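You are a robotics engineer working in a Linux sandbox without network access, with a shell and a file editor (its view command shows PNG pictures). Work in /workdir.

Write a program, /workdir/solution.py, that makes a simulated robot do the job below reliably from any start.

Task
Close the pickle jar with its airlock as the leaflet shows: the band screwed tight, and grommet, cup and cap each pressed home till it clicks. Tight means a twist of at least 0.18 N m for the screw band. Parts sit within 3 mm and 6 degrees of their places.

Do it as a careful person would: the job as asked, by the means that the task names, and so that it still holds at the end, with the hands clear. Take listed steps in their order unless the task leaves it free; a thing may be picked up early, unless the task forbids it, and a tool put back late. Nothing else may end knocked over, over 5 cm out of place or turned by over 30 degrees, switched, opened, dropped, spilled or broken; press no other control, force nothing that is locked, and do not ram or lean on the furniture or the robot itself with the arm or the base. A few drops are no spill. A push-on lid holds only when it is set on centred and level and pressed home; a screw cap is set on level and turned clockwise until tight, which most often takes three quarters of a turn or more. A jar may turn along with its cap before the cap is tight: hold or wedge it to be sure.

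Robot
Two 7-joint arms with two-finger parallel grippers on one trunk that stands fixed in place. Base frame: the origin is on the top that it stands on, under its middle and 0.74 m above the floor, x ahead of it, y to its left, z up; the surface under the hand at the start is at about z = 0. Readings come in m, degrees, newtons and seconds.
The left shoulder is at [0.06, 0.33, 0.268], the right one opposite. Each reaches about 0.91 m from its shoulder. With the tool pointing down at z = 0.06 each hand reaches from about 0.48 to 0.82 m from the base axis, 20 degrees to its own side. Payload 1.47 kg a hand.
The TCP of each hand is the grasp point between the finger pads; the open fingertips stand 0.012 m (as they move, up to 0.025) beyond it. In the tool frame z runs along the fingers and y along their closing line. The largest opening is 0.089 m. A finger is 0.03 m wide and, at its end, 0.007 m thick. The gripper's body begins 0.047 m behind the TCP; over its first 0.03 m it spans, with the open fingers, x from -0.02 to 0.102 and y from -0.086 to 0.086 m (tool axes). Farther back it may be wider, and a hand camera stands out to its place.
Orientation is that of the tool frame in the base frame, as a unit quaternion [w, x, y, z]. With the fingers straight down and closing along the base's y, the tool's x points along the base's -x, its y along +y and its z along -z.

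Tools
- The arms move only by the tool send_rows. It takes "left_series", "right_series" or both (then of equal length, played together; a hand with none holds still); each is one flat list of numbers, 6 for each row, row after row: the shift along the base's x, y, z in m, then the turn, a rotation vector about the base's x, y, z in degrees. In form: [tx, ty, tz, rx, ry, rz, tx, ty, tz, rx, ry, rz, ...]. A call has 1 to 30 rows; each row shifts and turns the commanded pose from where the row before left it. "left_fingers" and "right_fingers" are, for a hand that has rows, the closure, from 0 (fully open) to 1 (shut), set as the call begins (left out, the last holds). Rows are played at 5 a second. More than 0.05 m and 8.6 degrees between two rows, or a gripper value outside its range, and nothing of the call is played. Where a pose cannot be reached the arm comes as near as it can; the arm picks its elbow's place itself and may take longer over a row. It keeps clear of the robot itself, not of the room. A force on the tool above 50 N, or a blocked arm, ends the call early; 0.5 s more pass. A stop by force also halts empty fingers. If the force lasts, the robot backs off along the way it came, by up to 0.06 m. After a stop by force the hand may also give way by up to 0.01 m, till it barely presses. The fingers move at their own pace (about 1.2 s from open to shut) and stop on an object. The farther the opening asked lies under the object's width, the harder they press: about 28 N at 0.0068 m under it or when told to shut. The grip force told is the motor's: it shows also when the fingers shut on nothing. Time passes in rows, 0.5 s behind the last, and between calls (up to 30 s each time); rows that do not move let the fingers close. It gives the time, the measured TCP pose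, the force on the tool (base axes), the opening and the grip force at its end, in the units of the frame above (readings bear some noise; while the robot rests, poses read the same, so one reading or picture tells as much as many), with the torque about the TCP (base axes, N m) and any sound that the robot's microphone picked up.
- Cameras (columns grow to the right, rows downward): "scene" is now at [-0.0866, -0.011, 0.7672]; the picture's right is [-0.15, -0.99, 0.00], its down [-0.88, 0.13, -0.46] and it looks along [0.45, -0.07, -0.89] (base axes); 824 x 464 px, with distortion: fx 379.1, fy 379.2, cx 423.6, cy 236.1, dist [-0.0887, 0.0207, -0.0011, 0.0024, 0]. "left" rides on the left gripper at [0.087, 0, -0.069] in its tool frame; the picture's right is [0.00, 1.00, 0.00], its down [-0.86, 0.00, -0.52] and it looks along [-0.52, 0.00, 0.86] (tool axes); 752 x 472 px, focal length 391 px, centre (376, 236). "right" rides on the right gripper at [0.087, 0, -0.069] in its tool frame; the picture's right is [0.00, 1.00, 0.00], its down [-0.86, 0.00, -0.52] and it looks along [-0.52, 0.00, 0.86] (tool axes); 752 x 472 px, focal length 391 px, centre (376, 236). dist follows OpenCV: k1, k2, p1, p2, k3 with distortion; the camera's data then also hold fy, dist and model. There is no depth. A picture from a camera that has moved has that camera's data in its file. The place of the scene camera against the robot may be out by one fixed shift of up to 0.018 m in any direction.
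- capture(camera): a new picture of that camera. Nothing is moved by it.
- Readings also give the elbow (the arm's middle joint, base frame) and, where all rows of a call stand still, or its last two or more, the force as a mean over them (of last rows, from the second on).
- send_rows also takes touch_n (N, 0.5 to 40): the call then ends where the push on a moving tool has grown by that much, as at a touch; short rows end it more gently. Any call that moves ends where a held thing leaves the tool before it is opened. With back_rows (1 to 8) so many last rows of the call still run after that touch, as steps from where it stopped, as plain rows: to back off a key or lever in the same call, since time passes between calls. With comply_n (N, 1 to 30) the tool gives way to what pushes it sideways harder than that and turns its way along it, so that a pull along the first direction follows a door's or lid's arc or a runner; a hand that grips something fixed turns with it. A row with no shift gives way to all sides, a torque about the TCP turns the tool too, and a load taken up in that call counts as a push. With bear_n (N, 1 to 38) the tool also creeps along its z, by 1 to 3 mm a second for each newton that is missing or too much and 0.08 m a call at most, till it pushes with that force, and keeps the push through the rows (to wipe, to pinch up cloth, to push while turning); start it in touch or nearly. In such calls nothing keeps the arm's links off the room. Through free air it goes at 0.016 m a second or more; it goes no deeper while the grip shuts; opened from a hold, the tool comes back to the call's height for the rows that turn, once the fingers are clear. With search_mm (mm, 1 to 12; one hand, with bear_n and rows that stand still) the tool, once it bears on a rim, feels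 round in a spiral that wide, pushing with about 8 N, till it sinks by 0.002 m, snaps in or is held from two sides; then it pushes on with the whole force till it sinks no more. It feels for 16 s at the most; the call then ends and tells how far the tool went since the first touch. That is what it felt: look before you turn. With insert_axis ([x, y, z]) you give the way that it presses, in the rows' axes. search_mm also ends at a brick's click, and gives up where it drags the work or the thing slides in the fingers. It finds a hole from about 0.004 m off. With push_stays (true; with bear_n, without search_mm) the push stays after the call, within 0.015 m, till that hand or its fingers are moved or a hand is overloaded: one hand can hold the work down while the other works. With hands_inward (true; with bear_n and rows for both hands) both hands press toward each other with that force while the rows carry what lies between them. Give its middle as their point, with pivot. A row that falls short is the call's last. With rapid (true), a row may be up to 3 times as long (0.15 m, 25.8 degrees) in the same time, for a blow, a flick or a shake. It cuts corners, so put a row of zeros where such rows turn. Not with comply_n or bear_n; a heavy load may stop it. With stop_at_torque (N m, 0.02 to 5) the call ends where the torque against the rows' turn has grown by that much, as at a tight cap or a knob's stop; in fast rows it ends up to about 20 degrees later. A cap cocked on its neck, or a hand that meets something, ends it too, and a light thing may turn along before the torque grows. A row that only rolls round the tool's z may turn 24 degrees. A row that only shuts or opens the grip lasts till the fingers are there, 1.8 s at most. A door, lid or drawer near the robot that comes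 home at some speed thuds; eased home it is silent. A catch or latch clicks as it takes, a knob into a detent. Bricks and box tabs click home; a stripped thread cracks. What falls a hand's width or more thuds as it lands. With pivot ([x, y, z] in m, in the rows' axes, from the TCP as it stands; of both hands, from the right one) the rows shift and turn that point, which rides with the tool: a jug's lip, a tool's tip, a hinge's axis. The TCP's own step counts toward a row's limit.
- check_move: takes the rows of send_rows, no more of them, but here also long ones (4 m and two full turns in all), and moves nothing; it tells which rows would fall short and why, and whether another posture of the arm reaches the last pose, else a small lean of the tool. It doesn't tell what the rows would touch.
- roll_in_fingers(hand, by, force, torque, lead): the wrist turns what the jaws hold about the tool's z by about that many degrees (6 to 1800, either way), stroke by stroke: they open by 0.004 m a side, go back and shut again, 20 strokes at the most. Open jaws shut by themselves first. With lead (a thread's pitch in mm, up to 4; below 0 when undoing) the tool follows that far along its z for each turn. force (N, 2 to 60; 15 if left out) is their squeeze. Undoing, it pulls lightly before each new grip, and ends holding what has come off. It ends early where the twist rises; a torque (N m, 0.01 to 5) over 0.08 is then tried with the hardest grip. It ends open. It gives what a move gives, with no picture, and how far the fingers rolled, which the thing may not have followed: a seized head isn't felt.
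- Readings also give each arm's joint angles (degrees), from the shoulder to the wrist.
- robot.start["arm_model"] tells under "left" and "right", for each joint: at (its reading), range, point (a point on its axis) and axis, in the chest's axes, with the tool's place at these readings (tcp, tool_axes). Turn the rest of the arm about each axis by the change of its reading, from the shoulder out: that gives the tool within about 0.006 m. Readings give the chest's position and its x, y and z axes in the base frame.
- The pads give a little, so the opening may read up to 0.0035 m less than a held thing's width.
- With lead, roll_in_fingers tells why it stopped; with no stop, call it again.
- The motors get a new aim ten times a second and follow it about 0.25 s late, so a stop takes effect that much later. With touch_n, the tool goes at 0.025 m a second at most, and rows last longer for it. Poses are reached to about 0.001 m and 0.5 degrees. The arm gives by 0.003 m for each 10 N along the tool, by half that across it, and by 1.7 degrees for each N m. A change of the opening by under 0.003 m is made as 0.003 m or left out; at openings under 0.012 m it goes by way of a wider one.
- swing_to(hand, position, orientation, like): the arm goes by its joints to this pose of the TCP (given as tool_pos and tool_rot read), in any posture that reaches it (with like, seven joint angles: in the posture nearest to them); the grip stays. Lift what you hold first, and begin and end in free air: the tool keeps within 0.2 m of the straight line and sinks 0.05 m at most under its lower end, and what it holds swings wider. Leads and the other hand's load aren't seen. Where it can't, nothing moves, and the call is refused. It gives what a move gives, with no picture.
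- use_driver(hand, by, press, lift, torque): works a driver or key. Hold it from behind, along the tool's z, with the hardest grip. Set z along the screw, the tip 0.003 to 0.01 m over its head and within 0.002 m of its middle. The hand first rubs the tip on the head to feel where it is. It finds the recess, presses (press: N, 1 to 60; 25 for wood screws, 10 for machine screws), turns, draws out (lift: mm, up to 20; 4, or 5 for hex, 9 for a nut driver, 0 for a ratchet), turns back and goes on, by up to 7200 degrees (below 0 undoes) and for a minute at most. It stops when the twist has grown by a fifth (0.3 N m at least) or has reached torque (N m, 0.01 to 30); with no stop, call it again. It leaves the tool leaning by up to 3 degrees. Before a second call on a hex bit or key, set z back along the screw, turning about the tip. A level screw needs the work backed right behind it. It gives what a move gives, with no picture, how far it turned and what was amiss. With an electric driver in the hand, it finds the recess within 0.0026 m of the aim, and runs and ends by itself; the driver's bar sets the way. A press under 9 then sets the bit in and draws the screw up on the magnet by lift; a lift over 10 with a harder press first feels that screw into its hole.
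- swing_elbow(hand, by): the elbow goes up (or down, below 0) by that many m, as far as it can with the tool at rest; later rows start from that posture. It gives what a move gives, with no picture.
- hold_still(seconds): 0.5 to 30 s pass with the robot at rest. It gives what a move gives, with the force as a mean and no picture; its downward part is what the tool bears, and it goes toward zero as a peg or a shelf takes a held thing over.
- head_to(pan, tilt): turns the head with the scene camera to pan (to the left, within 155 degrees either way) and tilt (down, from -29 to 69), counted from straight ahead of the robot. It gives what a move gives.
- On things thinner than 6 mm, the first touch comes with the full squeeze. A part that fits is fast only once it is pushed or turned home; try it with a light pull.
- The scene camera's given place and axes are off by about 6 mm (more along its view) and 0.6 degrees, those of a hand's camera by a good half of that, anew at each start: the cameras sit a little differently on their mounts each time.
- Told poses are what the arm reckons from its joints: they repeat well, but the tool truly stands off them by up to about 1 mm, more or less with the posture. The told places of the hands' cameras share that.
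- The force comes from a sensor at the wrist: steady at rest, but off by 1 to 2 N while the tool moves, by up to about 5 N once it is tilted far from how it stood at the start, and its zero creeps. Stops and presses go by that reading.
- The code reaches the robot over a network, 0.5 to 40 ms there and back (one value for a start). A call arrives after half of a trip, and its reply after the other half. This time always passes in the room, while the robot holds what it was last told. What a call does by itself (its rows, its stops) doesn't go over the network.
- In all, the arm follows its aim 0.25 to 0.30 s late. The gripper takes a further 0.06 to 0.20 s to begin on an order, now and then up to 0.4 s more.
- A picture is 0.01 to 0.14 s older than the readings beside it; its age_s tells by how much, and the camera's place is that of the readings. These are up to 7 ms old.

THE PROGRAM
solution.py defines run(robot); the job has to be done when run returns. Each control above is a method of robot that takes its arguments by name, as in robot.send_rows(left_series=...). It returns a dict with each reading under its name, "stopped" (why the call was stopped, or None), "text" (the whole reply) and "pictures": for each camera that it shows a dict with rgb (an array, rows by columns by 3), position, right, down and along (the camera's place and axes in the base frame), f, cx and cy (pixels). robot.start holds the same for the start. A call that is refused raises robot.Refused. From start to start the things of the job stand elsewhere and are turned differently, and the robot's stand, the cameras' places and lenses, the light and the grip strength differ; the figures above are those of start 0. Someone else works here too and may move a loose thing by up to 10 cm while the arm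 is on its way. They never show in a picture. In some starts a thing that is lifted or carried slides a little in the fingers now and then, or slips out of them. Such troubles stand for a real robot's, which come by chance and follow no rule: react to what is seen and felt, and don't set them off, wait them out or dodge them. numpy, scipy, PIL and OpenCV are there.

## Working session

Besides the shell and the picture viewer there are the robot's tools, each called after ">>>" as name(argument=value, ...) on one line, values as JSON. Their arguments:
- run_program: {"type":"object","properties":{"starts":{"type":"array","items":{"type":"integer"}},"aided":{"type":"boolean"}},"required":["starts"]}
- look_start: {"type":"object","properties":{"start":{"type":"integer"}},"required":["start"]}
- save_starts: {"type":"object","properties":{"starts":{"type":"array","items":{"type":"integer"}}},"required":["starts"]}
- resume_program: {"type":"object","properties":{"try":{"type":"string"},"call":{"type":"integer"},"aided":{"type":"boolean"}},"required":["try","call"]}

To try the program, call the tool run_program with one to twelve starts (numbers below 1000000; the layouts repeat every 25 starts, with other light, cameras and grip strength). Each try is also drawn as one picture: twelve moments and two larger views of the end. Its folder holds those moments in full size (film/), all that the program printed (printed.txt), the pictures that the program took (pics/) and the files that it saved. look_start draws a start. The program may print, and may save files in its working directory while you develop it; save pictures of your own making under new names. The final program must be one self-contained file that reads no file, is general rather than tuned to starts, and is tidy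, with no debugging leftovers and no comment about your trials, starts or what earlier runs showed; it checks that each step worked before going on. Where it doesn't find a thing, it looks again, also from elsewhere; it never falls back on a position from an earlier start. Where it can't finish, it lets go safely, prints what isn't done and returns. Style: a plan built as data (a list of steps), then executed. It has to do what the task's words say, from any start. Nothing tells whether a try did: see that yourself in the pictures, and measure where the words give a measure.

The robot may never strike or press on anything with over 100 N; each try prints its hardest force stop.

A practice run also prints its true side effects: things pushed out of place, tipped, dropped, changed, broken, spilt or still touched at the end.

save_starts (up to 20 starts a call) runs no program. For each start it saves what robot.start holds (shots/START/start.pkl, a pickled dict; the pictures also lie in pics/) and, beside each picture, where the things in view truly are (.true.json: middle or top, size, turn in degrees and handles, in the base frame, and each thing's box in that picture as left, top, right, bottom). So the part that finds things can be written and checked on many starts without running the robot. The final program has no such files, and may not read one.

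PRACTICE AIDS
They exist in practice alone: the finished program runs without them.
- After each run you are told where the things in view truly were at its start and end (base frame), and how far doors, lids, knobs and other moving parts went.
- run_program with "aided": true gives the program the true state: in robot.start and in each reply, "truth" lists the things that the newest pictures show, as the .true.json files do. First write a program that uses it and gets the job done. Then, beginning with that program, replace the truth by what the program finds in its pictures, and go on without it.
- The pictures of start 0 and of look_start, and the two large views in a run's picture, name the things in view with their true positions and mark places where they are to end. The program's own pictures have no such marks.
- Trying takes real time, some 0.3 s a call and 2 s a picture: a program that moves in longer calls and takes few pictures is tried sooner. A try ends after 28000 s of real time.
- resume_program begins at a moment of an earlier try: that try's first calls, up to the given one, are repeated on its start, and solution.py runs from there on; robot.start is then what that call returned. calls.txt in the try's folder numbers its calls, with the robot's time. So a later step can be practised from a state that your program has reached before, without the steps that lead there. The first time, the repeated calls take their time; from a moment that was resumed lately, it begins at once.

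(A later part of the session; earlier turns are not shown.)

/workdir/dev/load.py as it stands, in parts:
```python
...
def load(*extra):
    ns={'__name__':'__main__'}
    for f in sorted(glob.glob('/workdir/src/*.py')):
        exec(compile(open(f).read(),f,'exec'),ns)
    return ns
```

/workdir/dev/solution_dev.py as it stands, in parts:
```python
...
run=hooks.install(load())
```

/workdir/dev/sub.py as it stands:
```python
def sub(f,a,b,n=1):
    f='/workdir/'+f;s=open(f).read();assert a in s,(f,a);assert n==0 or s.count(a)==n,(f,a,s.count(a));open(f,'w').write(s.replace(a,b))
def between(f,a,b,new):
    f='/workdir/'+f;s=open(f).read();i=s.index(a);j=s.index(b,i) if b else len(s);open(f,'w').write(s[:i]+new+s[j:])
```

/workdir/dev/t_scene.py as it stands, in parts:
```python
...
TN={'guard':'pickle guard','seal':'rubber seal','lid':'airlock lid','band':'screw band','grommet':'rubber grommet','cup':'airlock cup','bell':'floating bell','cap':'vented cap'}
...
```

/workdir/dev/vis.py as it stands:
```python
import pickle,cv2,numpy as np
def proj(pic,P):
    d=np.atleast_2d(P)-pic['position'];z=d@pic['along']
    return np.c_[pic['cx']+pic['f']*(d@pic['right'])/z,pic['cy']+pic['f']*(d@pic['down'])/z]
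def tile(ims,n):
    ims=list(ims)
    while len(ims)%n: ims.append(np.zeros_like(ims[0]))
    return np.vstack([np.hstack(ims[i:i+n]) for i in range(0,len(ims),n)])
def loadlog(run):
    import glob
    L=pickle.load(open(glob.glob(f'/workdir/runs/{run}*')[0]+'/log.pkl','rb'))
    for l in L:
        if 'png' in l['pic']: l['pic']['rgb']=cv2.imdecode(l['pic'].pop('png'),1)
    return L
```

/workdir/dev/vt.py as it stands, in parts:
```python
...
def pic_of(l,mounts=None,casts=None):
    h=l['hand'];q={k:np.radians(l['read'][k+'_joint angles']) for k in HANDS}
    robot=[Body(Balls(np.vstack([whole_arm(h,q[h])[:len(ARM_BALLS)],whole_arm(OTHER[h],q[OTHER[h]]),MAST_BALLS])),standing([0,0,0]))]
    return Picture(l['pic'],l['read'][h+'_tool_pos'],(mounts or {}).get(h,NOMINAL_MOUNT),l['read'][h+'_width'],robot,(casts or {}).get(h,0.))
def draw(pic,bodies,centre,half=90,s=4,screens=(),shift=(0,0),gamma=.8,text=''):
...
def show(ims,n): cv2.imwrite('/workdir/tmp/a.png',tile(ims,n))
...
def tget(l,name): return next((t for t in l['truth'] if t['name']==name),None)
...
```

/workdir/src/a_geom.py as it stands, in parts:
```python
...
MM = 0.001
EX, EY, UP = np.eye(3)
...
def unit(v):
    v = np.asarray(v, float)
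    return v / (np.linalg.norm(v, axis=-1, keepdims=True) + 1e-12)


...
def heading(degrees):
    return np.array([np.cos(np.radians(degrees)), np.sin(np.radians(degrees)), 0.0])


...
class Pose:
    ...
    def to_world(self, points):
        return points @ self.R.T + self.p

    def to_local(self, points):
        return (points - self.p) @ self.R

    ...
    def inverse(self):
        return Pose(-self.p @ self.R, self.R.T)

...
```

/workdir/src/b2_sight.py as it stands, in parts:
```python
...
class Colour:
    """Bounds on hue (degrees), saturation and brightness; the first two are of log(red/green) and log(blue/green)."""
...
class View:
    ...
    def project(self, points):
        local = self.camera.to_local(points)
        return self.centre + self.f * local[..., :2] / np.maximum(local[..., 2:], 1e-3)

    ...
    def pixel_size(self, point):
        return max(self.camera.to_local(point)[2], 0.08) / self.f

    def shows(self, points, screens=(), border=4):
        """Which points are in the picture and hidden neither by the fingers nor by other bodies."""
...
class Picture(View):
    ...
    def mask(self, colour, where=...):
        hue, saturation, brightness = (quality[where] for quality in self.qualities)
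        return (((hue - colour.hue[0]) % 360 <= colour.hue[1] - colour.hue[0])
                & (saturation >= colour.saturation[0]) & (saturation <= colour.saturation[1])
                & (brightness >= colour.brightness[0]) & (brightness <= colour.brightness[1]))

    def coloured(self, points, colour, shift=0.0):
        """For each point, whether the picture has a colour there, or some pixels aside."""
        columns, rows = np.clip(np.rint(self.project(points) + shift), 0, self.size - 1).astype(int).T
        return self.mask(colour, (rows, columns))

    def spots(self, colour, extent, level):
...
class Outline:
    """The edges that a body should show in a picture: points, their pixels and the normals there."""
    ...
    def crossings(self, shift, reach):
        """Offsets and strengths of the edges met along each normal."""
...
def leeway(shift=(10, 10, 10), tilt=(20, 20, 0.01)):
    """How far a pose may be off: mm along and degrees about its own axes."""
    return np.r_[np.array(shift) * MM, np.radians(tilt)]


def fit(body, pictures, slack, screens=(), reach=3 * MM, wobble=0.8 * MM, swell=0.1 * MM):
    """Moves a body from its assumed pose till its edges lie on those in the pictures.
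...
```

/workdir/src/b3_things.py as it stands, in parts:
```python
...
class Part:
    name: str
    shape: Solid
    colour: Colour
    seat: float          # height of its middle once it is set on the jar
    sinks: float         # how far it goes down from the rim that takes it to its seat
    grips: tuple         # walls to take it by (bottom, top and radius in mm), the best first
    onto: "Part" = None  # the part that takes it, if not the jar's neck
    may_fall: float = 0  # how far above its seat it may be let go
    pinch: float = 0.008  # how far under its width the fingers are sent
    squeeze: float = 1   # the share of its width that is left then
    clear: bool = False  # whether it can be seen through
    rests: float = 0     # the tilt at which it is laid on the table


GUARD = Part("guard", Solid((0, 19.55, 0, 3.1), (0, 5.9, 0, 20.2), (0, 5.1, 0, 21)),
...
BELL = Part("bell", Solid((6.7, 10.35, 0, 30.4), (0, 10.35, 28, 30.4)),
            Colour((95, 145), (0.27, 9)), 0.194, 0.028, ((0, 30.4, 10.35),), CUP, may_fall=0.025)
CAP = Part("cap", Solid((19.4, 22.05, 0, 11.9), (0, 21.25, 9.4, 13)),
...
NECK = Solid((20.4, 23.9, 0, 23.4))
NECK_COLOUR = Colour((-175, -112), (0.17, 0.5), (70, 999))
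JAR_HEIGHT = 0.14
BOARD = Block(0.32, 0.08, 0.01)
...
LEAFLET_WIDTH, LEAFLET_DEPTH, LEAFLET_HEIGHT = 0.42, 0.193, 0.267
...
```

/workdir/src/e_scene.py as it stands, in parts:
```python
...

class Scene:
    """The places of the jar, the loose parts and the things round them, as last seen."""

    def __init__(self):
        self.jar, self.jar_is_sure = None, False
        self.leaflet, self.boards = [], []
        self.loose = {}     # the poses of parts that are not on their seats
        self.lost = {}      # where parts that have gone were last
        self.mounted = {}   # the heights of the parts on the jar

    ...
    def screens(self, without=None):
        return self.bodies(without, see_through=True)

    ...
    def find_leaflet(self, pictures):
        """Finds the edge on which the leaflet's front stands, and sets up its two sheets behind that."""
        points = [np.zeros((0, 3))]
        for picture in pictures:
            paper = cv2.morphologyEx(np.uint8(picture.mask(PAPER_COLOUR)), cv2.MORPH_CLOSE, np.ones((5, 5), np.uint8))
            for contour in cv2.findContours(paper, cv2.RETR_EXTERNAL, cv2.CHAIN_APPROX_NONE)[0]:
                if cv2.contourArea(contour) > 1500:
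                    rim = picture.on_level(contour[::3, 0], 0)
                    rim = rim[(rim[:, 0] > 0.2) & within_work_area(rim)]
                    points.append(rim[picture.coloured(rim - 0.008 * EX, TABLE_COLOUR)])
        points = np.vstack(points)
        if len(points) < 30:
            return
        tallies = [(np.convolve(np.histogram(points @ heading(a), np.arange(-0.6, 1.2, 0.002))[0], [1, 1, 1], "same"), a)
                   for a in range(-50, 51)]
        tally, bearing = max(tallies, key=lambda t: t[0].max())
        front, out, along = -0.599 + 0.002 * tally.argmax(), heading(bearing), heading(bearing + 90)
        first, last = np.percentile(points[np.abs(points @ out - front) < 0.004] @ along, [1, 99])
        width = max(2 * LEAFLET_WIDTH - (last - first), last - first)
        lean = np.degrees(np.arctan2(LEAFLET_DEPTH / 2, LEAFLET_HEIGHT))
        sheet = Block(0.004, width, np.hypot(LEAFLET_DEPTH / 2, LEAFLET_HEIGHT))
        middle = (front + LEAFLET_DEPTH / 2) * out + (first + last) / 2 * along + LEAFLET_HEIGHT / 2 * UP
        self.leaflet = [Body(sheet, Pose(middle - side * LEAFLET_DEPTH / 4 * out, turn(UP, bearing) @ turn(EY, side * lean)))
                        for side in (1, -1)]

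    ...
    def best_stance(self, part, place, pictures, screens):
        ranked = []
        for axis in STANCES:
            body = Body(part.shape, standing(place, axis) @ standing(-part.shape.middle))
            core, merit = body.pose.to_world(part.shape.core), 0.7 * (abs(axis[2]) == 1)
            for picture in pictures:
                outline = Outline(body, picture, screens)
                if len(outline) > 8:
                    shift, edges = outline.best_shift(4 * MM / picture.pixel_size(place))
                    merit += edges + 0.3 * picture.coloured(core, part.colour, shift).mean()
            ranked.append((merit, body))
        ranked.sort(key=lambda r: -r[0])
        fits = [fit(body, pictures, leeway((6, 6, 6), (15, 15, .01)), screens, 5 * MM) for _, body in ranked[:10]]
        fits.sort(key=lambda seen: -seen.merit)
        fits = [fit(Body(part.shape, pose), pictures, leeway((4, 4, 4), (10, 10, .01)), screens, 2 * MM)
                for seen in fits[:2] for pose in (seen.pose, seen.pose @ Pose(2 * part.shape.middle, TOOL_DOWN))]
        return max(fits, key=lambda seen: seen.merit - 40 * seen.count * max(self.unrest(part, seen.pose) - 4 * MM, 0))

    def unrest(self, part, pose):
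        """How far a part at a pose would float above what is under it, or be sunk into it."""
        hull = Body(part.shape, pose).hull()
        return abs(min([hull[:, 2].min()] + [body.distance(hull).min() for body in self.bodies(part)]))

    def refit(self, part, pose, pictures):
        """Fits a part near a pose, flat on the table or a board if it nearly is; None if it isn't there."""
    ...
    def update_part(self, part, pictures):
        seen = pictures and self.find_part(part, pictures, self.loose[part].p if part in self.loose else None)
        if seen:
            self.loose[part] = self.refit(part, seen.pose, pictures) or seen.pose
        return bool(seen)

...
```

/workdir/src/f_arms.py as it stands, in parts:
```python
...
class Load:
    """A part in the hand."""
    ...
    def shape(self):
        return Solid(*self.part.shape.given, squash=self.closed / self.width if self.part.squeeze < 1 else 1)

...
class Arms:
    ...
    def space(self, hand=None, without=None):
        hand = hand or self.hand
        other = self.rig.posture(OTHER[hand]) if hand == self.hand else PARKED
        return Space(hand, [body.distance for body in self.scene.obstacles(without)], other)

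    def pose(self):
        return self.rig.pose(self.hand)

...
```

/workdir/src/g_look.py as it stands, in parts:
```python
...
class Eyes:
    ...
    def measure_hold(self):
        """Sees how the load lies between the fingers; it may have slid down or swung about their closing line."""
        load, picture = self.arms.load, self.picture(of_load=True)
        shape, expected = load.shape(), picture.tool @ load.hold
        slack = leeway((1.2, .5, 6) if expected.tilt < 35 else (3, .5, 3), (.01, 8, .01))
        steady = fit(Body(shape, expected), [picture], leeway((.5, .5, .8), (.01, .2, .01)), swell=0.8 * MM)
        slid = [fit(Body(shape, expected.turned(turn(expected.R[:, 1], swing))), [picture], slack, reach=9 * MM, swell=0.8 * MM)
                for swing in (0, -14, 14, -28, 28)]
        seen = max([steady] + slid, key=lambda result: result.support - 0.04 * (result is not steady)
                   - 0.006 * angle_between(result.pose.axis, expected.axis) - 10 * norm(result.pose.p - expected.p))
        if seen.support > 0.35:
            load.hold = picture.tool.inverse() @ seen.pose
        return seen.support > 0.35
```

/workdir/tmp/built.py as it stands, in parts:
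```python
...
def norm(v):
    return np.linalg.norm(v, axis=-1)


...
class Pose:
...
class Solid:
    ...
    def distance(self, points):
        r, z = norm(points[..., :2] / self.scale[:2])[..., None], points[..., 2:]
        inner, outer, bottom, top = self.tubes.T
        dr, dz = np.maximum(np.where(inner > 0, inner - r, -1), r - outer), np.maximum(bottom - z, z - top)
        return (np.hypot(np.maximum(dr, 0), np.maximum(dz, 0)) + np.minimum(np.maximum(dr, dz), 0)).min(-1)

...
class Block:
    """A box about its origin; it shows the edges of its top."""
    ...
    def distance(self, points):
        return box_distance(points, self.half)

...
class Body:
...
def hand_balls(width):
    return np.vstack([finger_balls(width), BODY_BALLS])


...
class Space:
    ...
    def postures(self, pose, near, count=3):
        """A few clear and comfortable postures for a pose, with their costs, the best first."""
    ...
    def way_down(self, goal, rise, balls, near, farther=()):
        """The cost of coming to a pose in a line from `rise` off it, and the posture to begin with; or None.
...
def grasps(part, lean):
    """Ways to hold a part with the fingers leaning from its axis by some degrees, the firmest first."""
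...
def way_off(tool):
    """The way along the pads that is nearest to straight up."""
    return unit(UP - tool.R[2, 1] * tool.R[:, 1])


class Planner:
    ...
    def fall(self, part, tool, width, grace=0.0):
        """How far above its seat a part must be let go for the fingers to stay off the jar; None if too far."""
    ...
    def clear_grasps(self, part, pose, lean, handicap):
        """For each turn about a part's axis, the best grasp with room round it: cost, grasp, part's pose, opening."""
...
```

```bash
cd /workdir; f(){ grep -v "rows {}" | grep -v "survey jar" | sed -E 's/\(.*hand\): the force on the tool changed.*/TOUCH/; s/ cpu [0-9]+//' | cut -c1-160; }; sed -n '/== mount bell/,/^\[39[0-9]/p' runs/036_start18/log.txt | f; echo; sed -n '/== mount grommet/,/^\[300/p' runs/036_start14/log.txt | f
```

```text
[290|500] == mount bell
[298|509] LOCATE bell [ 171.3 -337.5   10.3] err [1.3 0.5 0.3] tilt 90/90
[298|509]  NO PICKS
[298|509]  picks 4 1s right cost 4.6 lean 60 at [21.   0.   2.5] w 0.021 open 0.039 q [  2. -44.  -1. 163.  -2.  91.  -3.]
[302|537]  hover err [0.7 0.7 0.4] tilt 90/90 sup 0.82 n 106
[304|544]  felt, left 0.8
[307|548]  hold True err [ 1.  -0.3  0.5] tilt 90/90 in tool [ 8.3 -0.  18.4] sup 0.85 n 100 slid 0.87
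[312|564]  felt, left 0.6
[314|567] == mount bell
[321|579] LOCATE bell [378.3 251.7  15. ] err [ 0.3 -0.3 -1. ] tilt 180/180
[321|579]  NO PICKS
[321|579]  picks 257 7s right cost 13.2 lean -120 at [-18.1  -0.  -19.4] w 0.021 open 0.039 q [ 71.  27. -10. 128.  -2. -35.   6.]
[326|607]  hover err [ 0.5 -0.4 -0.8] tilt 180/180 sup 0.78 n 113
[328|613]  felt, left 0.9
[331|617]  hold True err [-0.4  0.2 -0.3] tilt 180/179 in tool [-7.1 -0.1 25.3] sup 0.67 n 125 slid 0.68
[337|635]  felt, left 0.3
[339|639] == mount bell
[347|649] LOCATE bell [ 381.3 -341.    10.2] err [ 0.3 -0.   0.2] tilt 90/88
[347|649]  picks 11 12s right cost 4.6 lean 75 at [20.2  0.  20.5] w 0.021 open 0.039 q [ -5.  -9.  -2. 136.   6.  67.  19.]
[352|673]  hover err [ 0.8 -0.5  0.3] tilt 90/88 sup 0.80 n 105
[354|680]  felt, left 0.8
[357|683]  hold True err [ 0.1 -0.  -0.3] tilt 90/88 in tool [-14.8   0.1  24.2] sup 0.85 n 70 slid 0.88
[365|696]  see cup True err [-0.4 -0.6 -0.3] tilt 0/0 off [-0.2 -0.1 -0.3] sup 0.69 n 338 tower sup 0.67 n 412
[367|697]  hold True err [ 0.1 -0.4  1.1] tilt 1/178 in tool [-14.7   0.   24.2] sup 0.82 n 71 slid 0.91
[369|698]    rows {'touch_n': 3.5} p [ 239.6 -135.2  242.6] F [0.5, -0.4, 3.3] Mz -0.01 w 0.0192   8 TOUCH
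[370|701]    rows {'touch_n': 3.5} p [ 239.6 -135.2  242.6] F [0.6, -0.5, 3.1] Mz 0.0 w 0.0192   3 TOUCH
[370|702]  felt, left 5.6
[371|702]    rows {'bear_n': 8, 'search_mm': 3} p [ 239.3 -138.2  242.8] F [3.2, -0.5, 12.3] Mz 0.07 w 0.0192  
[371|719] Setback while trying to set the bell on: the bell does not go down on its seat
[373|721] == mount bell
[378|725]  see cup True err [-0.3 -0.8 -0.6] tilt 0/0 off [-0.2 -0.1 -0.6] sup 0.69 n 347 tower sup 0.66 n 401
[380|727]  hold True err [0.2 0.4 1.4] tilt 0/180 in tool [-14.7   0.   24.3] sup 0.92 n 72 slid 0.92
[382|728]    rows {'touch_n': 3.5} p [ 238.3 -135.7  242.7] F [0.6, -0.4, 3.1] Mz 0.0 w 0.0192   7 TOUCH
[383|730]    rows {'touch_n': 3.5} p [ 238.5 -135.3  242.7] F [0.6, -0.8, 3.0] Mz -0.01 w 0.0192   3 TOUCH
[383|731]  felt, left 5.7
[384|731]    rows {'bear_n': 8, 'search_mm': 3} p [ 238.6 -138.2  242.8] F [3.0, -0.7, 9.1] Mz 0.06 w 0.0192  
[384|748] Setback while trying to set the bell on: the bell does not go down on its seat
[386|750] == mount bell
[393|766]  felt, left 0.3
[420|840] == mount bell
[428|849] LOCATE bell [ 382.2 -340.8   10.2] err [0.2 0.2 0.2] tilt 90/88
[428|849]  picks 11 12s right cost 4.6 lean 75 at [20.2  0.  20.5] w 0.021 open 0.039 q [-10.  -9.   3. 136.   7.  67.  19.]
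[433|872]  hover err [ 0.8 -0.1  0.3] tilt 90/88 sup 0.80 n 104
[435|879]  felt, left 0.5
[438|883]  hold True err [ 0.4 -0.3 -0.2] tilt 90/88 in tool [-14.7  -0.   24.3] sup 0.86 n 72 slid 0.89
[446|894]  see cup True err [-0.2 -0.6 -0.4] tilt 0/0 off [-0.2 -0.1 -0.4] sup 0.67 n 344 tower sup 0.66 n 418
[448|896]  hold True err [-0.2  0.2  0.8] tilt 1/178 in tool [-14.6  -0.   24.3] sup 0.82 n 71 slid 0.92
[450|897]    rows {'touch_n': 3.5} p [ 239.4 -134.5  242.5] F [0.7, -0.5, 3.6] Mz -0.03 w 0.0192   8 TOUCH
[451|899]    rows {'touch_n': 3.5} p [ 239.5 -134.5  242.6] F [0.8, -0.5, 3.4] Mz -0.05 w 0.0192   3 TOUCH
[451|900]  felt, left 5.6
[452|900]    rows {'bear_n': 8, 'search_mm': 3} p [ 239.7 -137.9  242.6] F [2.2, 1.0, 8.9] Mz 0.03 w 0.0192  
[452|917] Setback while trying to set the bell on: the bell does not go down on its seat
[454|919] == mount bell
[459|923]  see cup True err [-0.2 -1.1 -0.7] tilt 0/0 off [-0.2 -0.1 -0.7] sup 0.67 n 336 tower sup 0.67 n 399
[461|925]  hold True err [-0.5 -0.1  1. ] tilt 0/180 in tool [-14.6  -0.   24.4] sup 0.94 n 72 slid 0.94
[463|926]    rows {'touch_n': 3.5} p [ 239.5 -134.7  242.5] F [0.6, -0.6, 3.3] Mz -0.03 w 0.0192   8 TOUCH
[464|928]    rows {'touch_n': 3.5} p [ 239.5 -134.7  242.5] F [0.5, -0.5, 3.0] Mz -0.03 w 0.0192   3 TOUCH
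[464|930]  felt, left 5.5
[465|930]    rows {'bear_n': 8, 'search_mm': 3} p [ 239.9 -137.6  242.7] F [3.2, 0.5, 12.2] Mz 0.07 w 0.0192  
[465|947] Setback while trying to set the bell on: the bell does not go down on its seat
[467|948] == mount bell
[474|964]  felt, left 0.3
[483|979] LOCATE bell [375.3 253.8  15. ] err [ 0.3 -0.2 -1. ] tilt 180/180
[483|979]  NO PICKS
[483|979]  picks 260 6s right cost 13.2 lean -120 at [-18.1  -0.  -19.4] w 0.021 open 0.039 q [ 69.  27.  -7. 128.   1. -35.   4.]
[488|1006]  hover err [ 0.4  0.1 -0.8] tilt 180/180 sup 0.78 n 114
[490|1013]  felt, left 1.2
[493|1017]  hold True err [-0.3 -0.2 -1.2] tilt 180/180 in tool [-7.3 -0.  25.4] sup 0.70 n 124 slid 0.71
[499|1035]  felt, left 0.4
[504|1046] Not done: set the bell on; set the cap on; press the cap home; look the airlock over

[202|371] == mount grommet
[225|412] LOCATE grommet [ 300.9 -312.9   11.8] err [-0.1 -0.9  1.8] tilt 59/56
[225|412]  NO PICKS
[225|412]  NO PICKS
[243|449] LOCATE cup [ 282.  -341.4   18.9] err [ 1.  -0.4 -0.1] tilt 90/90
[243|449]  picks 1 0s right cost 3.2 lean -45 at [-13.1   0.   35. ] w 0.038 open 0.056 q [ -37.  -38.  -16.  166.   31.   75. -130.]
[247|460]  hover err [ 0.6 -0.8  0.1] tilt 90/90 sup 0.86 n 159
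[249|467]  felt, left 0.8
[252|471]  hold True err [ 0.4 -0.3  0.4] tilt 90/90 in tool [15.6 -0.  33.2] sup 0.78 n 174 slid 0.56
[260|492]  felt, left 0.7
[262|497] == mount grommet
[274|516] LOCATE grommet [ 302.5 -311.7    9.2] err [ 1.5  0.3 -0.8] tilt 55/55
[274|516]  NO PICKS
[274|516]  NO PICKS
[274|516] Setback while trying to set the grommet on: no hand can get at the grommet
[275|521] == mount grommet
[283|533] LOCATE grommet [ 302.5 -311.8    9.7] err [ 1.5  0.2 -0.3] tilt 55/55
[283|533]  NO PICKS
[283|533]  NO PICKS
[283|533] Setback while trying to set the grommet on: no hand can get at the grommet
[284|538] == mount grommet
[299|563] locate_jar jar [ 239.3 -165.2] sure True err [ 0.3 -0.2] yaw 88.0
[299|563] LOCATE grommet [ 302.5 -311.8    9.5] err [ 1.5  0.2 -0.5] tilt 56/55
[299|563]  NO PICKS
[299|563]  NO PICKS
[299|563] Setback while trying to set the grommet on: no hand can get at the grommet
[299|563] == mount grommet
[309|580] LOCATE grommet [ 302.5 -311.9    9.3] err [ 1.5  0.1 -0.7] tilt 55/55
[309|580]  NO PICKS
[309|580]  NO PICKS
[309|580] Setback while trying to set the grommet on: no hand can get at the grommet
[310|585] == mount grommet
[318|596] LOCATE grommet [ 302.6 -311.8    9.6] err [ 1.6  0.2 -0.4] tilt 54/55
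[318|596]  NO PICKS
[318|596]  NO PICKS
[318|596] Setback while trying to set the grommet on: no hand can get at the grommet
[319|602] == mount grommet
[334|626] locate_jar jar [ 238.8 -164.4] sure True err [-0.2  0.6] yaw 88.0
[334|626] LOCATE grommet [ 302.5 -311.7    9.6] err [ 1.5  0.3 -0.4] tilt 55/55
[334|626]  NO PICKS
[334|626]  NO PICKS
[334|626] Setback while trying to set the grommet on: no hand can get at the grommet
[334|626] == mount grommet
[343|644] LOCATE grommet [ 302.7 -311.8    9.4] err [ 1.7  0.2 -0.6] tilt 56/55
[343|644]  NO PICKS
[343|644]  NO PICKS
[343|644] Setback while trying to set the grommet on: no hand can get at the grommet
[349|659] Not done: set the grommet on; press the grommet home; set the cup on; press the cup home; set the bell on; set the cap on; press the cap home; look th
```

```bash
cd /workdir; f(){ grep -v "rows {}" | grep -v "survey jar" | sed -E 's/\(.*hand\): the force on the tool changed.*/TOUCH/; s/ cpu [0-9]+//' | cut -c1-160; }; for s in 21 17; do grep -B8 -A4 Setback runs/036_start$s/log.txt | f; done; grep -c REARR runs/036*/log.txt | tr '\n' ' '
```

```text
[35|89]  felt, left 0.4
[38|92]  hold True err [0.4 3.  4. ] tilt 22/21 in tool [ 3.4  0.  20.7] sup 0.45 n 162 slid 0.59
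[45|99]  see None True err [ 0.5 -0.1 58. ] tilt 0/0 off [ 0.  -0.  -0.2] sup 0.73 n 708 tower sup 0.73 n 708
[47|101]  hold True err [0.8 4.4 2.1] tilt 0/1 in tool [ 3.5 -0.1 20.7] sup 0.59 n 163 slid 0.56
[49|102]    rows {'touch_n': 3.5} p [ 277.8 -106.   172.9] F [-1.1, 1.1, 0.3] Mz 0.08 w 0.0115   6 TOUCH
[50|104]    rows {'touch_n': 3.5} p [ 277.9 -105.8  172.6] F [-1.1, 1.3, 0.5] Mz 0.07 w 0.0115   4 TOUCH
[50|105]  felt, left 13.4
[51|105]    rows {'bear_n': 8, 'search_mm': 3} p [278.2 -99.8 165.9] F [-1.5, 1.8, 0.4] Mz 0.1 w 0.0115  row 5 (right hand): it sank and bears again, or is held
[51|111] Setback while trying to set the guard on: the guard does not go down on its seat
[52|112] == mount guard
[57|116]  see None True err [ 0.4 -0.  57.9] tilt 0/0 off [-0.  -0.  -0.4] sup 0.73 n 723 tower sup 0.73 n 722
[59|118]  hold True err [0.6 5.5 2.9] tilt 18/20 in tool [ 3.1 -0.1 19.1] sup 0.27 n 161 slid 0.63
[61|119]    rows {'touch_n': 3.5} p [ 278.1 -112.3  174.2] F [-0.2, 0.5, 0.5] Mz 0.0 w 0.0115   3 TOUCH
--
[203|360] == mount grommet
[208|366] LOCATE grommet [ 237.4 -281.4   18.2] err [ 0.4 -0.4 -0.8] tilt 0/0
[208|366]  picks 27 1s left cost 1.5 lean 0 at [ 6.   0.  24.8] w 0.023 open 0.041 q [ 74.  36.  -0.  81.   0.  63. -31.]
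[222|393]  hover err [-0.4 -0.2 -0.6] tilt 0/0 sup 0.81 n 108
[224|394]    resid [ 0.2  0.9 -1.3] [ 72.  40.   2.  85.  -2.  55. -30.]
[225|394]    rows {'touch_n': 3.5} p [ 238.6 -275.4   49.6] F [0.6, 0.1, 0.7] Mz 0.0 w 0.0408   23 TOUCH
[226|399]    rows {'touch_n': 3.5} p [ 238.  -274.7   49.2] F [0.4, 0.1, 2.1] Mz 0.01 w 0.0408  w 4 TOUCH
[226|401]  felt, left 6.0
[226|401] Setback while trying to set the grommet on: the fingers met something beside the grommet
[228|404] == mount grommet
[242|432] LOCATE grommet [ 219.8 -256.9   18.3] err [-0.2 -0.9 -0.7] tilt 0/0
[242|432]  picks 37 1s left cost 0.4 lean 0 at [ 0.   0.  24.8] w 0.023 open 0.041 q [  70.   29.    6.   86.   -3.   65. -133.]
[245|439]  hover err [-0.3 -0.5 -0.6] tilt 0/0 sup 0.89 n 110
[51|110]    rows {'bear_n': 8, 'search_mm': 3} p [ 302.2 -162.5  153. ] F [0.6, 0.1, 0.8] Mz -0.02 w 0.012  row 5 (right hand): it sank and bears again, or is h
[59|122]  see guard True err [ 0.4 -0.5 -0.4] tilt 0/0 off [-0.2 -0.8 -0.4] sup 0.60 n 274 tower sup 0.57 n 899
[59|122] == mount seal
[68|140] locate_jar jar [ 302.5 -162.4] sure True err [ 0.5 -0.4] yaw -91.0
[68|140] LOCATE seal [232.3  65.   13.8] err [ 0.3 -0.  -0.2] tilt 0/0
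[68|140]  picks 48 1s right cost 1.2 lean 0 at [ 0.   0.  24.1] w 0.048 open 0.066 q [ 62.  -4.   4. 131.   0.  53. -39.]
[72|148]  hover err [ 0.1 -0.1 -0.2] tilt 0/0 sup 0.86 n 233
[74|155]  felt, left 0.9
[76|158] Setback while trying to set the seal on: the fingers missed the seal
[77|161] == mount seal
[89|179] LOCATE seal [225.1   7.3  13.8] err [ 0.1 -0.7 -0.2] tilt 0/0
[89|179]  picks 47 1s right cost 1.2 lean 0 at [ 0.   0.  24.1] w 0.048 open 0.066 q [  67.  -14.   -3.  141.   -1.   53. -115.]
[92|188]  hover err [-0.1 -0.4 -0.2] tilt 0/0 sup 0.87 n 232
--
[350|623]  felt, left 0.4
[356|628]  see bell True err [ 0.3 -0.7 -1.1] tilt 1/0 off [ 0.9 -0.1 -1.1] sup 0.75 n 274 tower sup 0.47 n 751
[356|628] == mount cap
[361|635] LOCATE cap [ 297.  -549.7    6.6] err [-0.  -0.7 -0.4] tilt 0/0
[361|635]  picks 10 0s right cost 0.9 lean 0 at [ 0.   0.  20.1] w 0.044 open 0.062 q [-52. -24.   9. 152.   5.  52. -47.]
[365|645]  hover err [-0.4 -0.5 -0.4] tilt 0/0 sup 0.61 n 211
[367|652]  felt, left 0.9
[370|657] Setback while trying to set the cap on: the cap has slipped out of the fingers
[371|659] == mount cap
[381|678] LOCATE cap [ 294.8 -558.3    6.5] err [-0.2 -0.3 -0.5] tilt 0/0
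[381|678]  picks 12 0s right cost 1.1 lean 0 at [-6.   0.  20.1] w 0.044 open 0.062 q [-42. -22.  -2. 150.  -1.  52.   2.]
[385|686]  hover err [-0.7  0.1 -0.5] tilt 0/0 sup 0.74 n 221
runs/036_start11/log.txt:0 runs/036_start14/log.txt:0 runs/036_start16/log.txt:0 runs/036_start17/log.txt:0 runs/036_start18/log.txt:0 runs/036_start19/log.txt:0 runs/036_start2/log.txt:0 runs/036_start20/log.txt:0 runs/036_start21/log.txt:0 runs/036_start22/log.txt:0 runs/036_start23/log.txt:0 runs/036_start24/log.txt:0 
```

```bash
cd /workdir/dev; cat >> rp.py <<'E'
def restore(l,job=None):
    """scene (and job) as it was at a logged picture"""
    st=l['state'];sc=job.scene if job else Scene();N={p.name:p for p in PARTS}
    sc.jar=st['jar'] and Pose(*st['jar']);sc.jar_is_sure=True;sc.leaflet=[Body(Block(*h),Pose(p,R)) for h,p,R in st['leaf']]
    sc.boards=[Body(BOARD if b else SOCKET,Pose(p,R)) for b,p,R in st['boards']];sc.loose={N[k]:Pose(*v) for k,v in st['loose'].items()};sc.mounted={N[k]:v for k,v in st['mounted'].items()}
    if job:
        job.rig.state.update(l['read']);job.arms.hand=l['hand'];job.eyes.mounts={h:(Pose(*m),1) for h,m in st['M'].items()}
        job.arms.load=st['load'] and Load(N[st['load'][0]],Pose(*st['load'][1]),*st['load'][2:])
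    return sc
def pic(l): return pic_of(l,{h:Pose(*m) for h,m in l['state']['M'].items()},l['state']['casts'])
def job_at(L,call):
    l=[l for l in L if l['call']<=call][-1]
    class R: start={'pictures':{x['hand']:x['pic'] for x in L}}
    job=Job(R());restore(l,job);return job
def between_calls(L,a,b): return [l for l in L if a<=l['call']<=b]
E
cat > t11.py <<'E'
from rp import *
L=loadlog('036_start18');ims=[]
for a,b in((291,307),(340,367),(421,438)):
    for l in between_calls(L,a,b):
        t=tget(l,'floating bell')
        if t and 'see_on' not in l['tag']:
            p=pic(l);h=int(.028/p.pixel_size(np.array(t['centre'])));im=draw(p,[],t['centre'],half=h,s=100/h,text=str(l['call']));ims.append(cv2.resize(im,(200,200)))
show(ims,6)
E
OMP_NUM_THREADS=1 python t11.py
```

```text
(no output)
```

View /workdir/tmp/a.png

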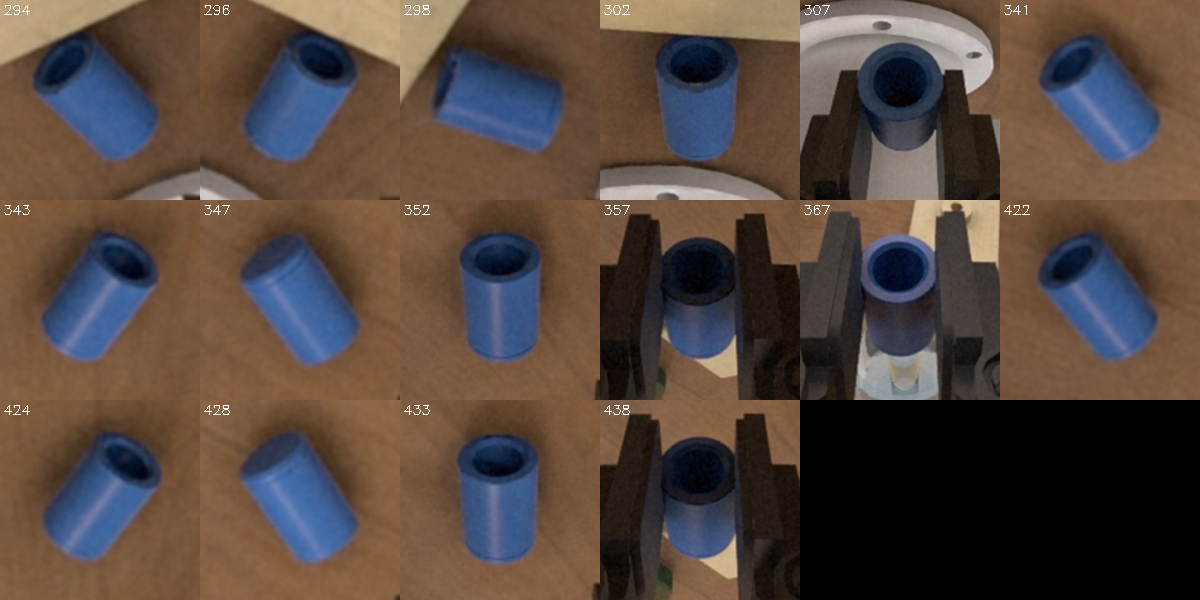

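```bash
cd /workdir/dev; cat > t11.py <<'E'
from rp import *
import itertools
def both(run,part,calls=None):
    L=loadlog(run)
    for tag,ls in itertools.groupby(L,lambda l:l['tag']):
        ls=list(ls)
        if not tag.endswith('/locate:'+part.name): continue
        nxt=next((l for l in L if l['call']>ls[-1]['call'] and part.name in l['state']['loose']),None)
        if not nxt: continue
        sc=restore(nxt);P=[pic(l) for l in ls[-3:]];pose=sc.loose[part];out=''
        for q in(pose,pose@Pose(2*part.shape.middle,TOOL_DOWN)):
            f=fit(Body(part.shape,q),P,leeway((4,4,4),(10,10,.01)),sc.screens(part),2*MM);out+=' | tilt %.0f sup %.2f n %d found %.0f merit %.0f'%(f.pose.tilt,f.support,f.count,f.support*f.count,f.merit)
        print(run[4:],part.name,ls[-1]['call'],out)
both('036_start18',BELL);both('036_start21',BELL);both('036_start23',BELL)
for p in PARTS: both('036_start24',p)
E
OMP_NUM_THREADS=1 python t11.py
```

```text
start18 bell 298  | tilt 92 sup 0.80 n 180 found 143 merit 53 | tilt 90 sup 0.69 n 231 found 161 merit 45
start18 bell 321  | tilt 180 sup 0.84 n 245 found 205 merit 82 | tilt 0 sup 0.88 n 176 found 154 merit 66
start18 bell 347  | tilt 93 sup 0.77 n 216 found 166 merit 58 | tilt 89 sup 0.71 n 239 found 170 merit 51
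start18 bell 402  | tilt 180 sup 0.85 n 250 found 213 merit 88 | tilt 0 sup 0.90 n 179 found 160 merit 71
start18 bell 428  | tilt 93 sup 0.77 n 218 found 167 merit 58 | tilt 89 sup 0.73 n 232 found 168 merit 52
start18 bell 483  | tilt 179 sup 0.86 n 250 found 214 merit 89 | tilt 0 sup 0.89 n 182 found 162 merit 71
start21 bell 356  | tilt 89 sup 0.74 n 202 found 150 merit 49 | tilt 93 sup 0.71 n 200 found 141 merit 41
start23 bell 311  | tilt 0 sup 0.90 n 128 found 116 merit 52 | tilt 180 sup 0.69 n 167 found 115 merit 32
start24 guard 27  | tilt 1 sup 0.69 n 230 found 159 merit 44 | tilt 179 sup 0.80 n 143 found 114 merit 42
start24 seal 66  | tilt 0 sup 0.85 n 286 found 244 merit 101 | tilt 179 sup 0.40 n 466 found 187 merit -46
start24 lid 106  | tilt 1 sup 0.75 n 341 found 257 merit 87 | tilt 180 sup 0.51 n 359 found 183 merit 3
start24 band 138  | tilt 0 sup 0.76 n 314 found 238 merit 81 | tilt 178 sup 0.35 n 481 found 170 merit -70
start24 grommet 214  | tilt 2 sup 0.81 n 139 found 112 merit 43 | tilt 178 sup 0.35 n 183 found 65 merit -27
start24 cup 274  | tilt 90 sup 0.72 n 433 found 312 merit 96 | tilt 89 sup 0.60 n 394 found 235 merit 38
start24 bell 335  | tilt 1 sup 0.87 n 136 found 118 merit 50 | tilt 179 sup 0.67 n 176 found 118 merit 30
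start24 cap 368  | tilt 4 sup 0.67 n 258 found 173 merit 44 | tilt 179 sup 0.47 n 379 found 180 merit -10
```

```bash
cd /workdir/dev; cat > t11.py <<'E'
from rp import *
L=loadlog('036_start14');job=job_at(L,283);sc=job.scene;part=GROMMET;pose=sc.loose[part]
print({p.name:(v.p*1000,round(v.tilt)) for p,v in sc.loose.items()},pose.axis*10)
print([(b.pose.p*1000,round(np.degrees(np.arctan2(b.pose.R[1,0],b.pose.R[0,0]))),round(float(b.distance(pose.p))*1000)) for b in sc.boards+sc.leaflet],sc.leaflet[0].shape.half*2000)
print([(t['name'],t['centre'],t['yaw'],t['size']) for l in L[:6] for t in l['truth'] if 'leaf' in t['name']][:1])
pl=job.planner
for lean in range(-120,121,15):
    G=grasps(part,lean);c=pl.clear_grasps(part,pose,lean,lambda g:0.);n={h:0 for h in HANDS};m={h:0 for h in HANDS}
    for cost,g,spun,op in c:
        tool=spun@g.tool
        for h in HANDS:
            sp=job.arms.space(h);m[h]+=bool(sp.postures(tool,PARKED));n[h]+=bool(sp.way_down(tool,HOVER*way_off(tool),hand_balls(op),PARKED,[.04]*2))
    print(lean,len(G),len(c),m,n,[pl.fall(part,g.tool,g.width) for _,g,_,_ in c][:3])
E
OMP_NUM_THREADS=1 python t11.py
```

```text
{'bell': (array([ 180.5, -435.2,   18.4]), 14), 'cap': (array([ 172.2, -569.4,   15.8]), 22), 'grommet': (array([ 302.5, -311.7,    9.2]), 55), 'cup': (array([340.1, 220.6,  20.4]), 90)} [-8.1  0.6  5.8]
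[(array([ 183.2, -404.9,    4.8]), 90, 79), (array([ 183.1, -359.9,   16.8]), 90, 116), (array([194.4, 117.8,   4.8]), 91, 278), (array([417.8, -93.2, 133.5]), -16, 3), (array([ 510.5, -119.8,  133.5]), -16, 179)] [  4.  503.1 283.9]
[('airlock leaflet', [0.473, -0.061, 0.133], -105.0, [0.42, 0.193, 0.265])]
-120 70 0 {'left': 0, 'right': 0} {'left': 0, 'right': 0} []
-105 69 0 {'left': 0, 'right': 0} {'left': 0, 'right': 0} []
-90 63 0 {'left': 0, 'right': 0} {'left': 0, 'right': 0} []
-75 69 0 {'left': 0, 'right': 0} {'left': 0, 'right': 0} []
-60 66 0 {'left': 0, 'right': 0} {'left': 0, 'right': 0} []
-45 71 0 {'left': 0, 'right': 0} {'left': 0, 'right': 0} []
-30 73 0 {'left': 0, 'right': 0} {'left': 0, 'right': 0} []
-15 80 0 {'left': 0, 'right': 0} {'left': 0, 'right': 0} []
0 55 0 {'left': 0, 'right': 0} {'left': 0, 'right': 0} []
15 80 0 {'left': 0, 'right': 0} {'left': 0, 'right': 0} []
30 73 0 {'left': 0, 'right': 0} {'left': 0, 'right': 0} []
45 71 0 {'left': 0, 'right': 0} {'left': 0, 'right': 0} []
60 66 0 {'left': 0, 'right': 0} {'left': 0, 'right': 0} []
75 69 0 {'left': 0, 'right': 0} {'left': 0, 'right': 0} []
90 63 0 {'left': 0, 'right': 0} {'left': 0, 'right': 0} []
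105 69 0 {'left': 0, 'right': 0} {'left': 0, 'right': 0} []
120 70 0 {'left': 0, 'right': 0} {'left': 0, 'right': 0} []
```

View /workdir/runs/036_start14/film/00_0s.png

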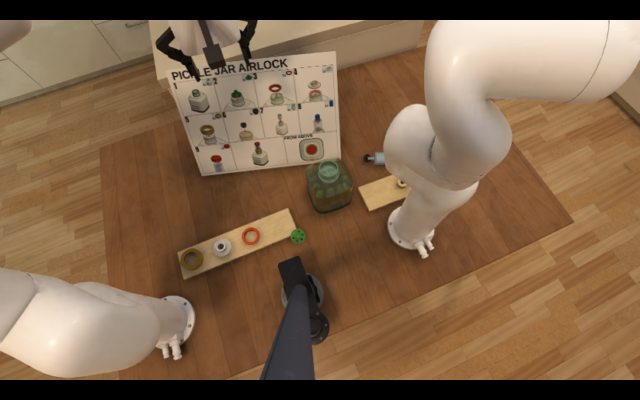

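```bash
cd /workdir && cat > /tmp/e1.py <<'E'
import sys;sys.path.insert(0,'/workdir/dev')
from sub import *
sub('src/e_scene.py','''        first, last = np.percentile(points[np.abs(points @ out - front) < 0.004] @ along, [1, 99])
        width = max(2 * LEAFLET_WIDTH - (last - first), last - first)
''','''        edge = np.unique(np.round(points[np.abs(points @ out - front) < 0.004] @ along / 0.004)) * 0.004
        edge = max((edge[(edge >= start) & (edge < start + LEAFLET_WIDTH + 0.006)] for start in edge), key=len)
        first, last = edge[0], edge[-1]
        width = max(2 * LEAFLET_WIDTH - (last - first), LEAFLET_WIDTH)
''')
between('src/e_scene.py','''        fits.sort(key=lambda seen: -seen.merit)''','''    def unrest(''','''
        def likelihood(seen):
            return seen.merit - 40 * seen.count * max(self.unrest(part, seen.pose) - 4 * MM, 0)

        fits = [fit(Body(part.shape, pose), pictures, leeway((4, 4, 4), (10, 10, .01)), screens, 2 * MM)
                for seen in sorted(fits, key=likelihood)[-3:] for pose in (seen.pose, upturned(part, seen.pose))]
        return max(fits, key=likelihood)

''')
sub('src/e_scene.py','''class Scene:
''','''def upturned(part, pose):
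    return pose @ Pose(2 * part.shape.middle, np.diag([-1.0, 1, -1]))


def mouth_as_seen(part, pose, pictures):
    """A tube with one open end looks alike both ways round; this turns its pose so that it opens where a hole shows."""
    if not part.mouth:
        return pose
    ring, evidence = np.array([heading(a) for a in range(0, 360, 20)]), 0
    for picture, end in product(pictures, (-1, 1)):
        middle = end * part.shape.height / 2 * UP
        facing = end * unit(pose.to_local(picture.camera.p) - middle)[2]
        hole, rim = (pose.to_world(middle + ring * radius) for radius in (part.mouth / 2, (part.mouth + part.shape.radius) / 2))
        if facing > 0.25 and picture.shows(hole).all():
            contrast = np.median(picture.lightness(rim)) - np.percentile(picture.lightness(hole), 30)
            evidence -= end * facing * np.clip(contrast - 0.1, -0.1, 0.2)
    return upturned(part, pose) if evidence < 0 else pose


class Scene:
''')
sub('src/e_scene.py','''            self.loose[part] = self.refit(part, seen.pose, pictures) or seen.pose
''','''            self.loose[part] = mouth_as_seen(part, self.refit(part, seen.pose, pictures) or seen.pose, pictures)
''')
sub('src/b2_sight.py','''    def coloured(self, points, colour, shift=0.0):
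        """For each point, whether the picture has a colour there, or some pixels aside."""
        columns, rows = np.clip(np.rint(self.project(points) + shift), 0, self.size - 1).astype(int).T
        return self.mask(colour, (rows, columns))
''','''    def index(self, points, shift=0.0):
        columns, rows = np.clip(np.rint(self.project(points) + shift), 0, self.size - 1).astype(int).T
        return rows, columns

    def coloured(self, points, colour, shift=0.0):
        """For each point, whether the picture has a colour there, or some pixels aside."""
        return self.mask(colour, self.index(points, shift))

    def lightness(self, points):
        return self.tone[self.index(points)].mean(-1)
''')
sub('src/b3_things.py','''    rests: float = 0     # the tilt at which it is laid on the table
''','''    rests: float = 0     # the tilt at which it is laid on the table
    mouth: float = 0     # radius of the opening underneath, if only that tells its ends apart
''')
sub('src/b3_things.py','CUP, may_fall=0.025)','CUP, may_fall=0.025, mouth=0.0067)')
sub('src/b3_things.py','''NECK_COLOUR = Colour((-175, -112), (0.17, 0.5), (70, 999))
''','')
sub('src/g_look.py','''            load.hold = picture.tool.inverse() @ seen.pose
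''','''            load.hold = picture.tool.inverse() @ mouth_as_seen(load.part, seen.pose, [picture])
''')
E
python /tmp/e1.py; grep -n "TOOL_DOWN =" src/a_geom.py; cd dev; cat > t11.py <<'E'
from rp import *
import glob,itertools
ring=np.array([heading(a) for a in range(0,360,20)]);part=BELL
for run in [g.split('/')[-1] for g in sorted(glob.glob('/workdir/runs/036_*'))]:
    L=loadlog(run);out=[]
    S=[l for l in L if l['tag']=='/survey/survey'];last=next(l for l in L if l['call']>S[-1]['call'])
    for l in S: l['state']['M']=last['state']['M'];l['state']['casts']=last['state']['casts']
    sc=Scene();sc.find_leaflet([pic(l) for l in S]);t=next(tget(l,'airlock leaflet') for l in S if tget(l,'airlock leaflet'));c=(sc.leaflet[0].pose.p+sc.leaflet[1].pose.p)/2
    out.append(f"leaf {(c-t['centre'])[:2]*1000} w{sc.leaflet[0].shape.half[1]*2000:.0f}")
    for l in L:
        if not l['tag'].endswith(('/locate:bell','take:bell','bell/measure_hold')): continue
        nxt=next((x for x in L if x['call']>l['call'] and 'take:bell' in x['tag']),None) if 'locate' in l['tag'] else l
        if not nxt: continue
        p=pic(l);st=nxt['state'];pose=p.tool@Pose(*st['load'][1]) if 'hold' in l['tag'] else Pose(*st['loose']['bell'])
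        for end in(-1,1):
            middle=end*part.shape.height/2*UP;facing=end*unit(pose.to_local(p.camera.p)-middle)[2]
            hole,rim=(pose.to_world(middle+ring*r) for r in(part.mouth/2,(part.mouth+part.shape.radius)/2))
            if facing>.25 and p.shows(hole).all(): out.append(f"{'O' if end<0 else 'c'}{'h' if 'hold' in l['tag'] else ''}{100*(np.median(p.lightness(rim))-np.percentile(p.lightness(hole),30)):.0f}")
    print(run[9:],' '.join(out))
E
OMP_NUM_THREADS=1 python t11.py
```

```text
17:TOOL_DOWN = np.diag([-1.0, 1.0, -1.0])
11 leaf [ 2.9 -1.5] w420 c1 c2 c2 ch-9 ch16
14 leaf [ 3.9 -0.9] w420
16 leaf [ 0.2 -4.2] w420 c1 c0 c1 ch-16 ch-2
17 leaf [ 4.7 -4.7] w420 c2 c2 c4 ch-11 ch6
18 leaf [2.6 0.9] w420 c62 c88 c80 ch135 O163 O114 O156 O121 Oh94 c83 c127 O7 c90 ch71 ch170 ch168 O181 O124 O152 O127 Oh89 c98 c107 O11 c97 ch76 ch169 ch167 O165 O122 O161 O132 Oh97
19 leaf [ 3.5 -6. ] w420 c0 c1 c4 ch-5 ch-10
2 leaf [ 5.5 -9.2] w420 c3 c1 c4 ch-7 ch-6
20 leaf [-0.3 -2.6] w420 c1 c1 c-2 ch-5 ch-7
21 leaf [ 1.9 -4.6] w420 c7 O109 O42 Oh91 Oh-2
22 leaf [ 4.  -5.1] w420 c-1 c2 c-0 ch-10 ch-1
23 leaf [ 2.6 -2.5] w420 c-2 c-1 c1 ch1 ch9
24 leaf [ 5.5 -9.2] w420 c3 c1 c4 ch-7 ch-6
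```

```bash
cd /workdir; python - <<'E'
import sys;sys.path.insert(0,'dev')
from sub import *
sub('src/e_scene.py','np.clip(contrast - 0.1, -0.1, 0.2)','np.clip(contrast - 0.3, -0.1, 0.5)')
sub('src/e_scene.py','if evidence < 0 else pose','if evidence < -0.12 else pose')
sub('src/e_scene.py','np.diag([-1.0, 1, -1]))','TOOL_DOWN)')
sub('dev/vis.py',"glob.glob(f'/workdir/runs/{run}*')[0]","min(glob.glob(f'/workdir/runs/{run}*'),key=len)")
E
sed -n 4,9p runs/036_start21/log.txt | cut -c1-150; cd dev; cat > t15.py <<'E'
from rp import *
import glob,collections
import common
D=collections.defaultdict(list)
def swell_of(body,p):
    # fitted swell in mm via radius change
    best=None
    f=fit(body,[p],leeway((.5,.5,.01),(.01,.2,.01)),swell=1*MM);o=Outline(Body(body.shape,f.pose),p,());off,s=o.crossings(np.zeros(2),3)
    k=(s*np.exp(-.5*(off/2)**2)).argmax(1);a=np.arange(len(o));w=s[a,k];d=off[a,k];sp=o.pixels-o.pixels.mean(0);g=(sp*o.normals).sum(1)/norm(sp).mean()
    A=np.c_[o.normals,g]
    for _ in range(4):
        x=np.linalg.lstsq(A*np.sqrt(w)[:,None],d*np.sqrt(w),rcond=None)[0];w=s[a,k]*np.exp(-.5*((A@x-d)/.8)**2)
    return x[2]/norm(sp).mean()*100
for run in [g.split('/')[-1] for g in sorted(glob.glob('/workdir/runs/036_*'))]:
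    for l in loadlog(run):
        if l['tag'].endswith('measure_hold') and 'take' in l['tag']:
            st=l['state'];part=next(p for p in PARTS if p.name==st['load'][0]);ld=Load(part,Pose(*st['load'][1]),*st['load'][2:]);p=pic(l)
            t=tget(l,TN[part.name]);e=p.tool@ld.hold
            D[part.name].append((swell_of(Body(ld.shape(),e),p),t and (e.p-t['centre'])@unit(e.p-p.camera.p)*1000))
for k,v in D.items(): v=np.array([x for x in v if x[1] is not None]);print(k,'scale %',v[:,0],'\n      depth err',v[:,1])
E
OMP_NUM_THREADS=1 python t15.py
```

```text
[23|59] == mount guard cpu 21
[29|69] LOCATE guard [251.3 -13.6  16.9] err [ 0.3 -0.6 -1.1] tilt 26/27
[29|69]  picks 10 2s right cost 2.3 lean -30 at [-8.2  0.  23.7] w 0.012 open 0.030 q [ 61. -14.  -2. 140.  -3.  57. -28.]
[33|82]  hover err [ 0.3 -1.  -1.5] tilt 26/27 sup 0.62 n 174
[35|89]  felt, left 0.4
[38|92]  hold True err [0.4 3.  4. ] tilt 22/21 in tool [ 3.4  0.  20.7] sup 0.45 n 162 slid 0.59
guard scale % [-0.2 -0.1 -1.  -0.8 -1.2 -0.6 -0.8 -0.7 -1.7 -1.3 -1.  -0.3] 
      depth err [ 0.9  0.8  0.3 -0.3 -0.5  0.5  0.4  0.7 -2.7 -0.8 -0.1  0.4]
seal scale % [ 2.6  1.9  0.4  1.4  0.5  1.6  0.9  0.8 -0.2  0.9  0.5  1.5] 
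      depth err [ 0.8 -0.2  0.   0.5 -0.7  0.4  0.1  0.7 -0.3  0.1  1.5 -0. ]
lid scale % [-0.5  0.4 -0.5 -0.9 -0.9  0.3 -0.6 -0.6 -0.5 -0.9 -0.9 -0.4] 
      depth err [ 0.2  0.6 -0.2  0.6 -0.1  0.4  0.2 -0.7 -0.8  0.4  0.2  0.6]
band scale % [ 0.   0.5 -0.5 -0.5 -0.6  0.4 -0.3 -0.2 -0.5 -0.1 -0.1 -0.7] 
      depth err [-0.1  0.4 -0.4  0.4  0.2  1.4 -0.5 -0.3  0.1  0.5  1.   0.1]
grommet scale % [-1.  -0.6 -1.6  0.6  0.6  2.4 -1.2  1.1 -1.  -0.5  0.3] 
      depth err [-0.5  0.3 -0.1 -0.2 -0.2  0.8 -0.3  0.5  0.4  0.2  0.2]
cup scale % [-0.8 -0.6 -0.2 -0.8 -1.2 -2.  -0.4 -0.1 -2.  -0.1 -1.4 -0.4] 
      depth err [ 0.1 -0.1 -0.2 -0.3 -0.5  0.  -0.3 -0.2 -0.4  0.9  1.4 -0.4]
bell scale % [-0.4 -0.1 -0.9 -0.3 -0.1 -0.6 -0.5 -0.5  0.2 -1.3 -0.5 -0.5 -1.9 -0.3 -1.  -0.9] 
      depth err [-0.2 -0.1 -0.3 -0.8  0.3  0.1  0.1 -0.4  1.1  0.6  0.4  0.1 -1.5  0.8  0.7 -0.2]
cap scale % [-0.5 -0.3 -0.6 -0.1 -0.4 -1.  -0.7 -0.8 -0.2 -0.7] 
      depth err [ 0.2  0.7  0.7  0.5  0.1 -0.6 -0.1  0.2 -0.   0.7]
```

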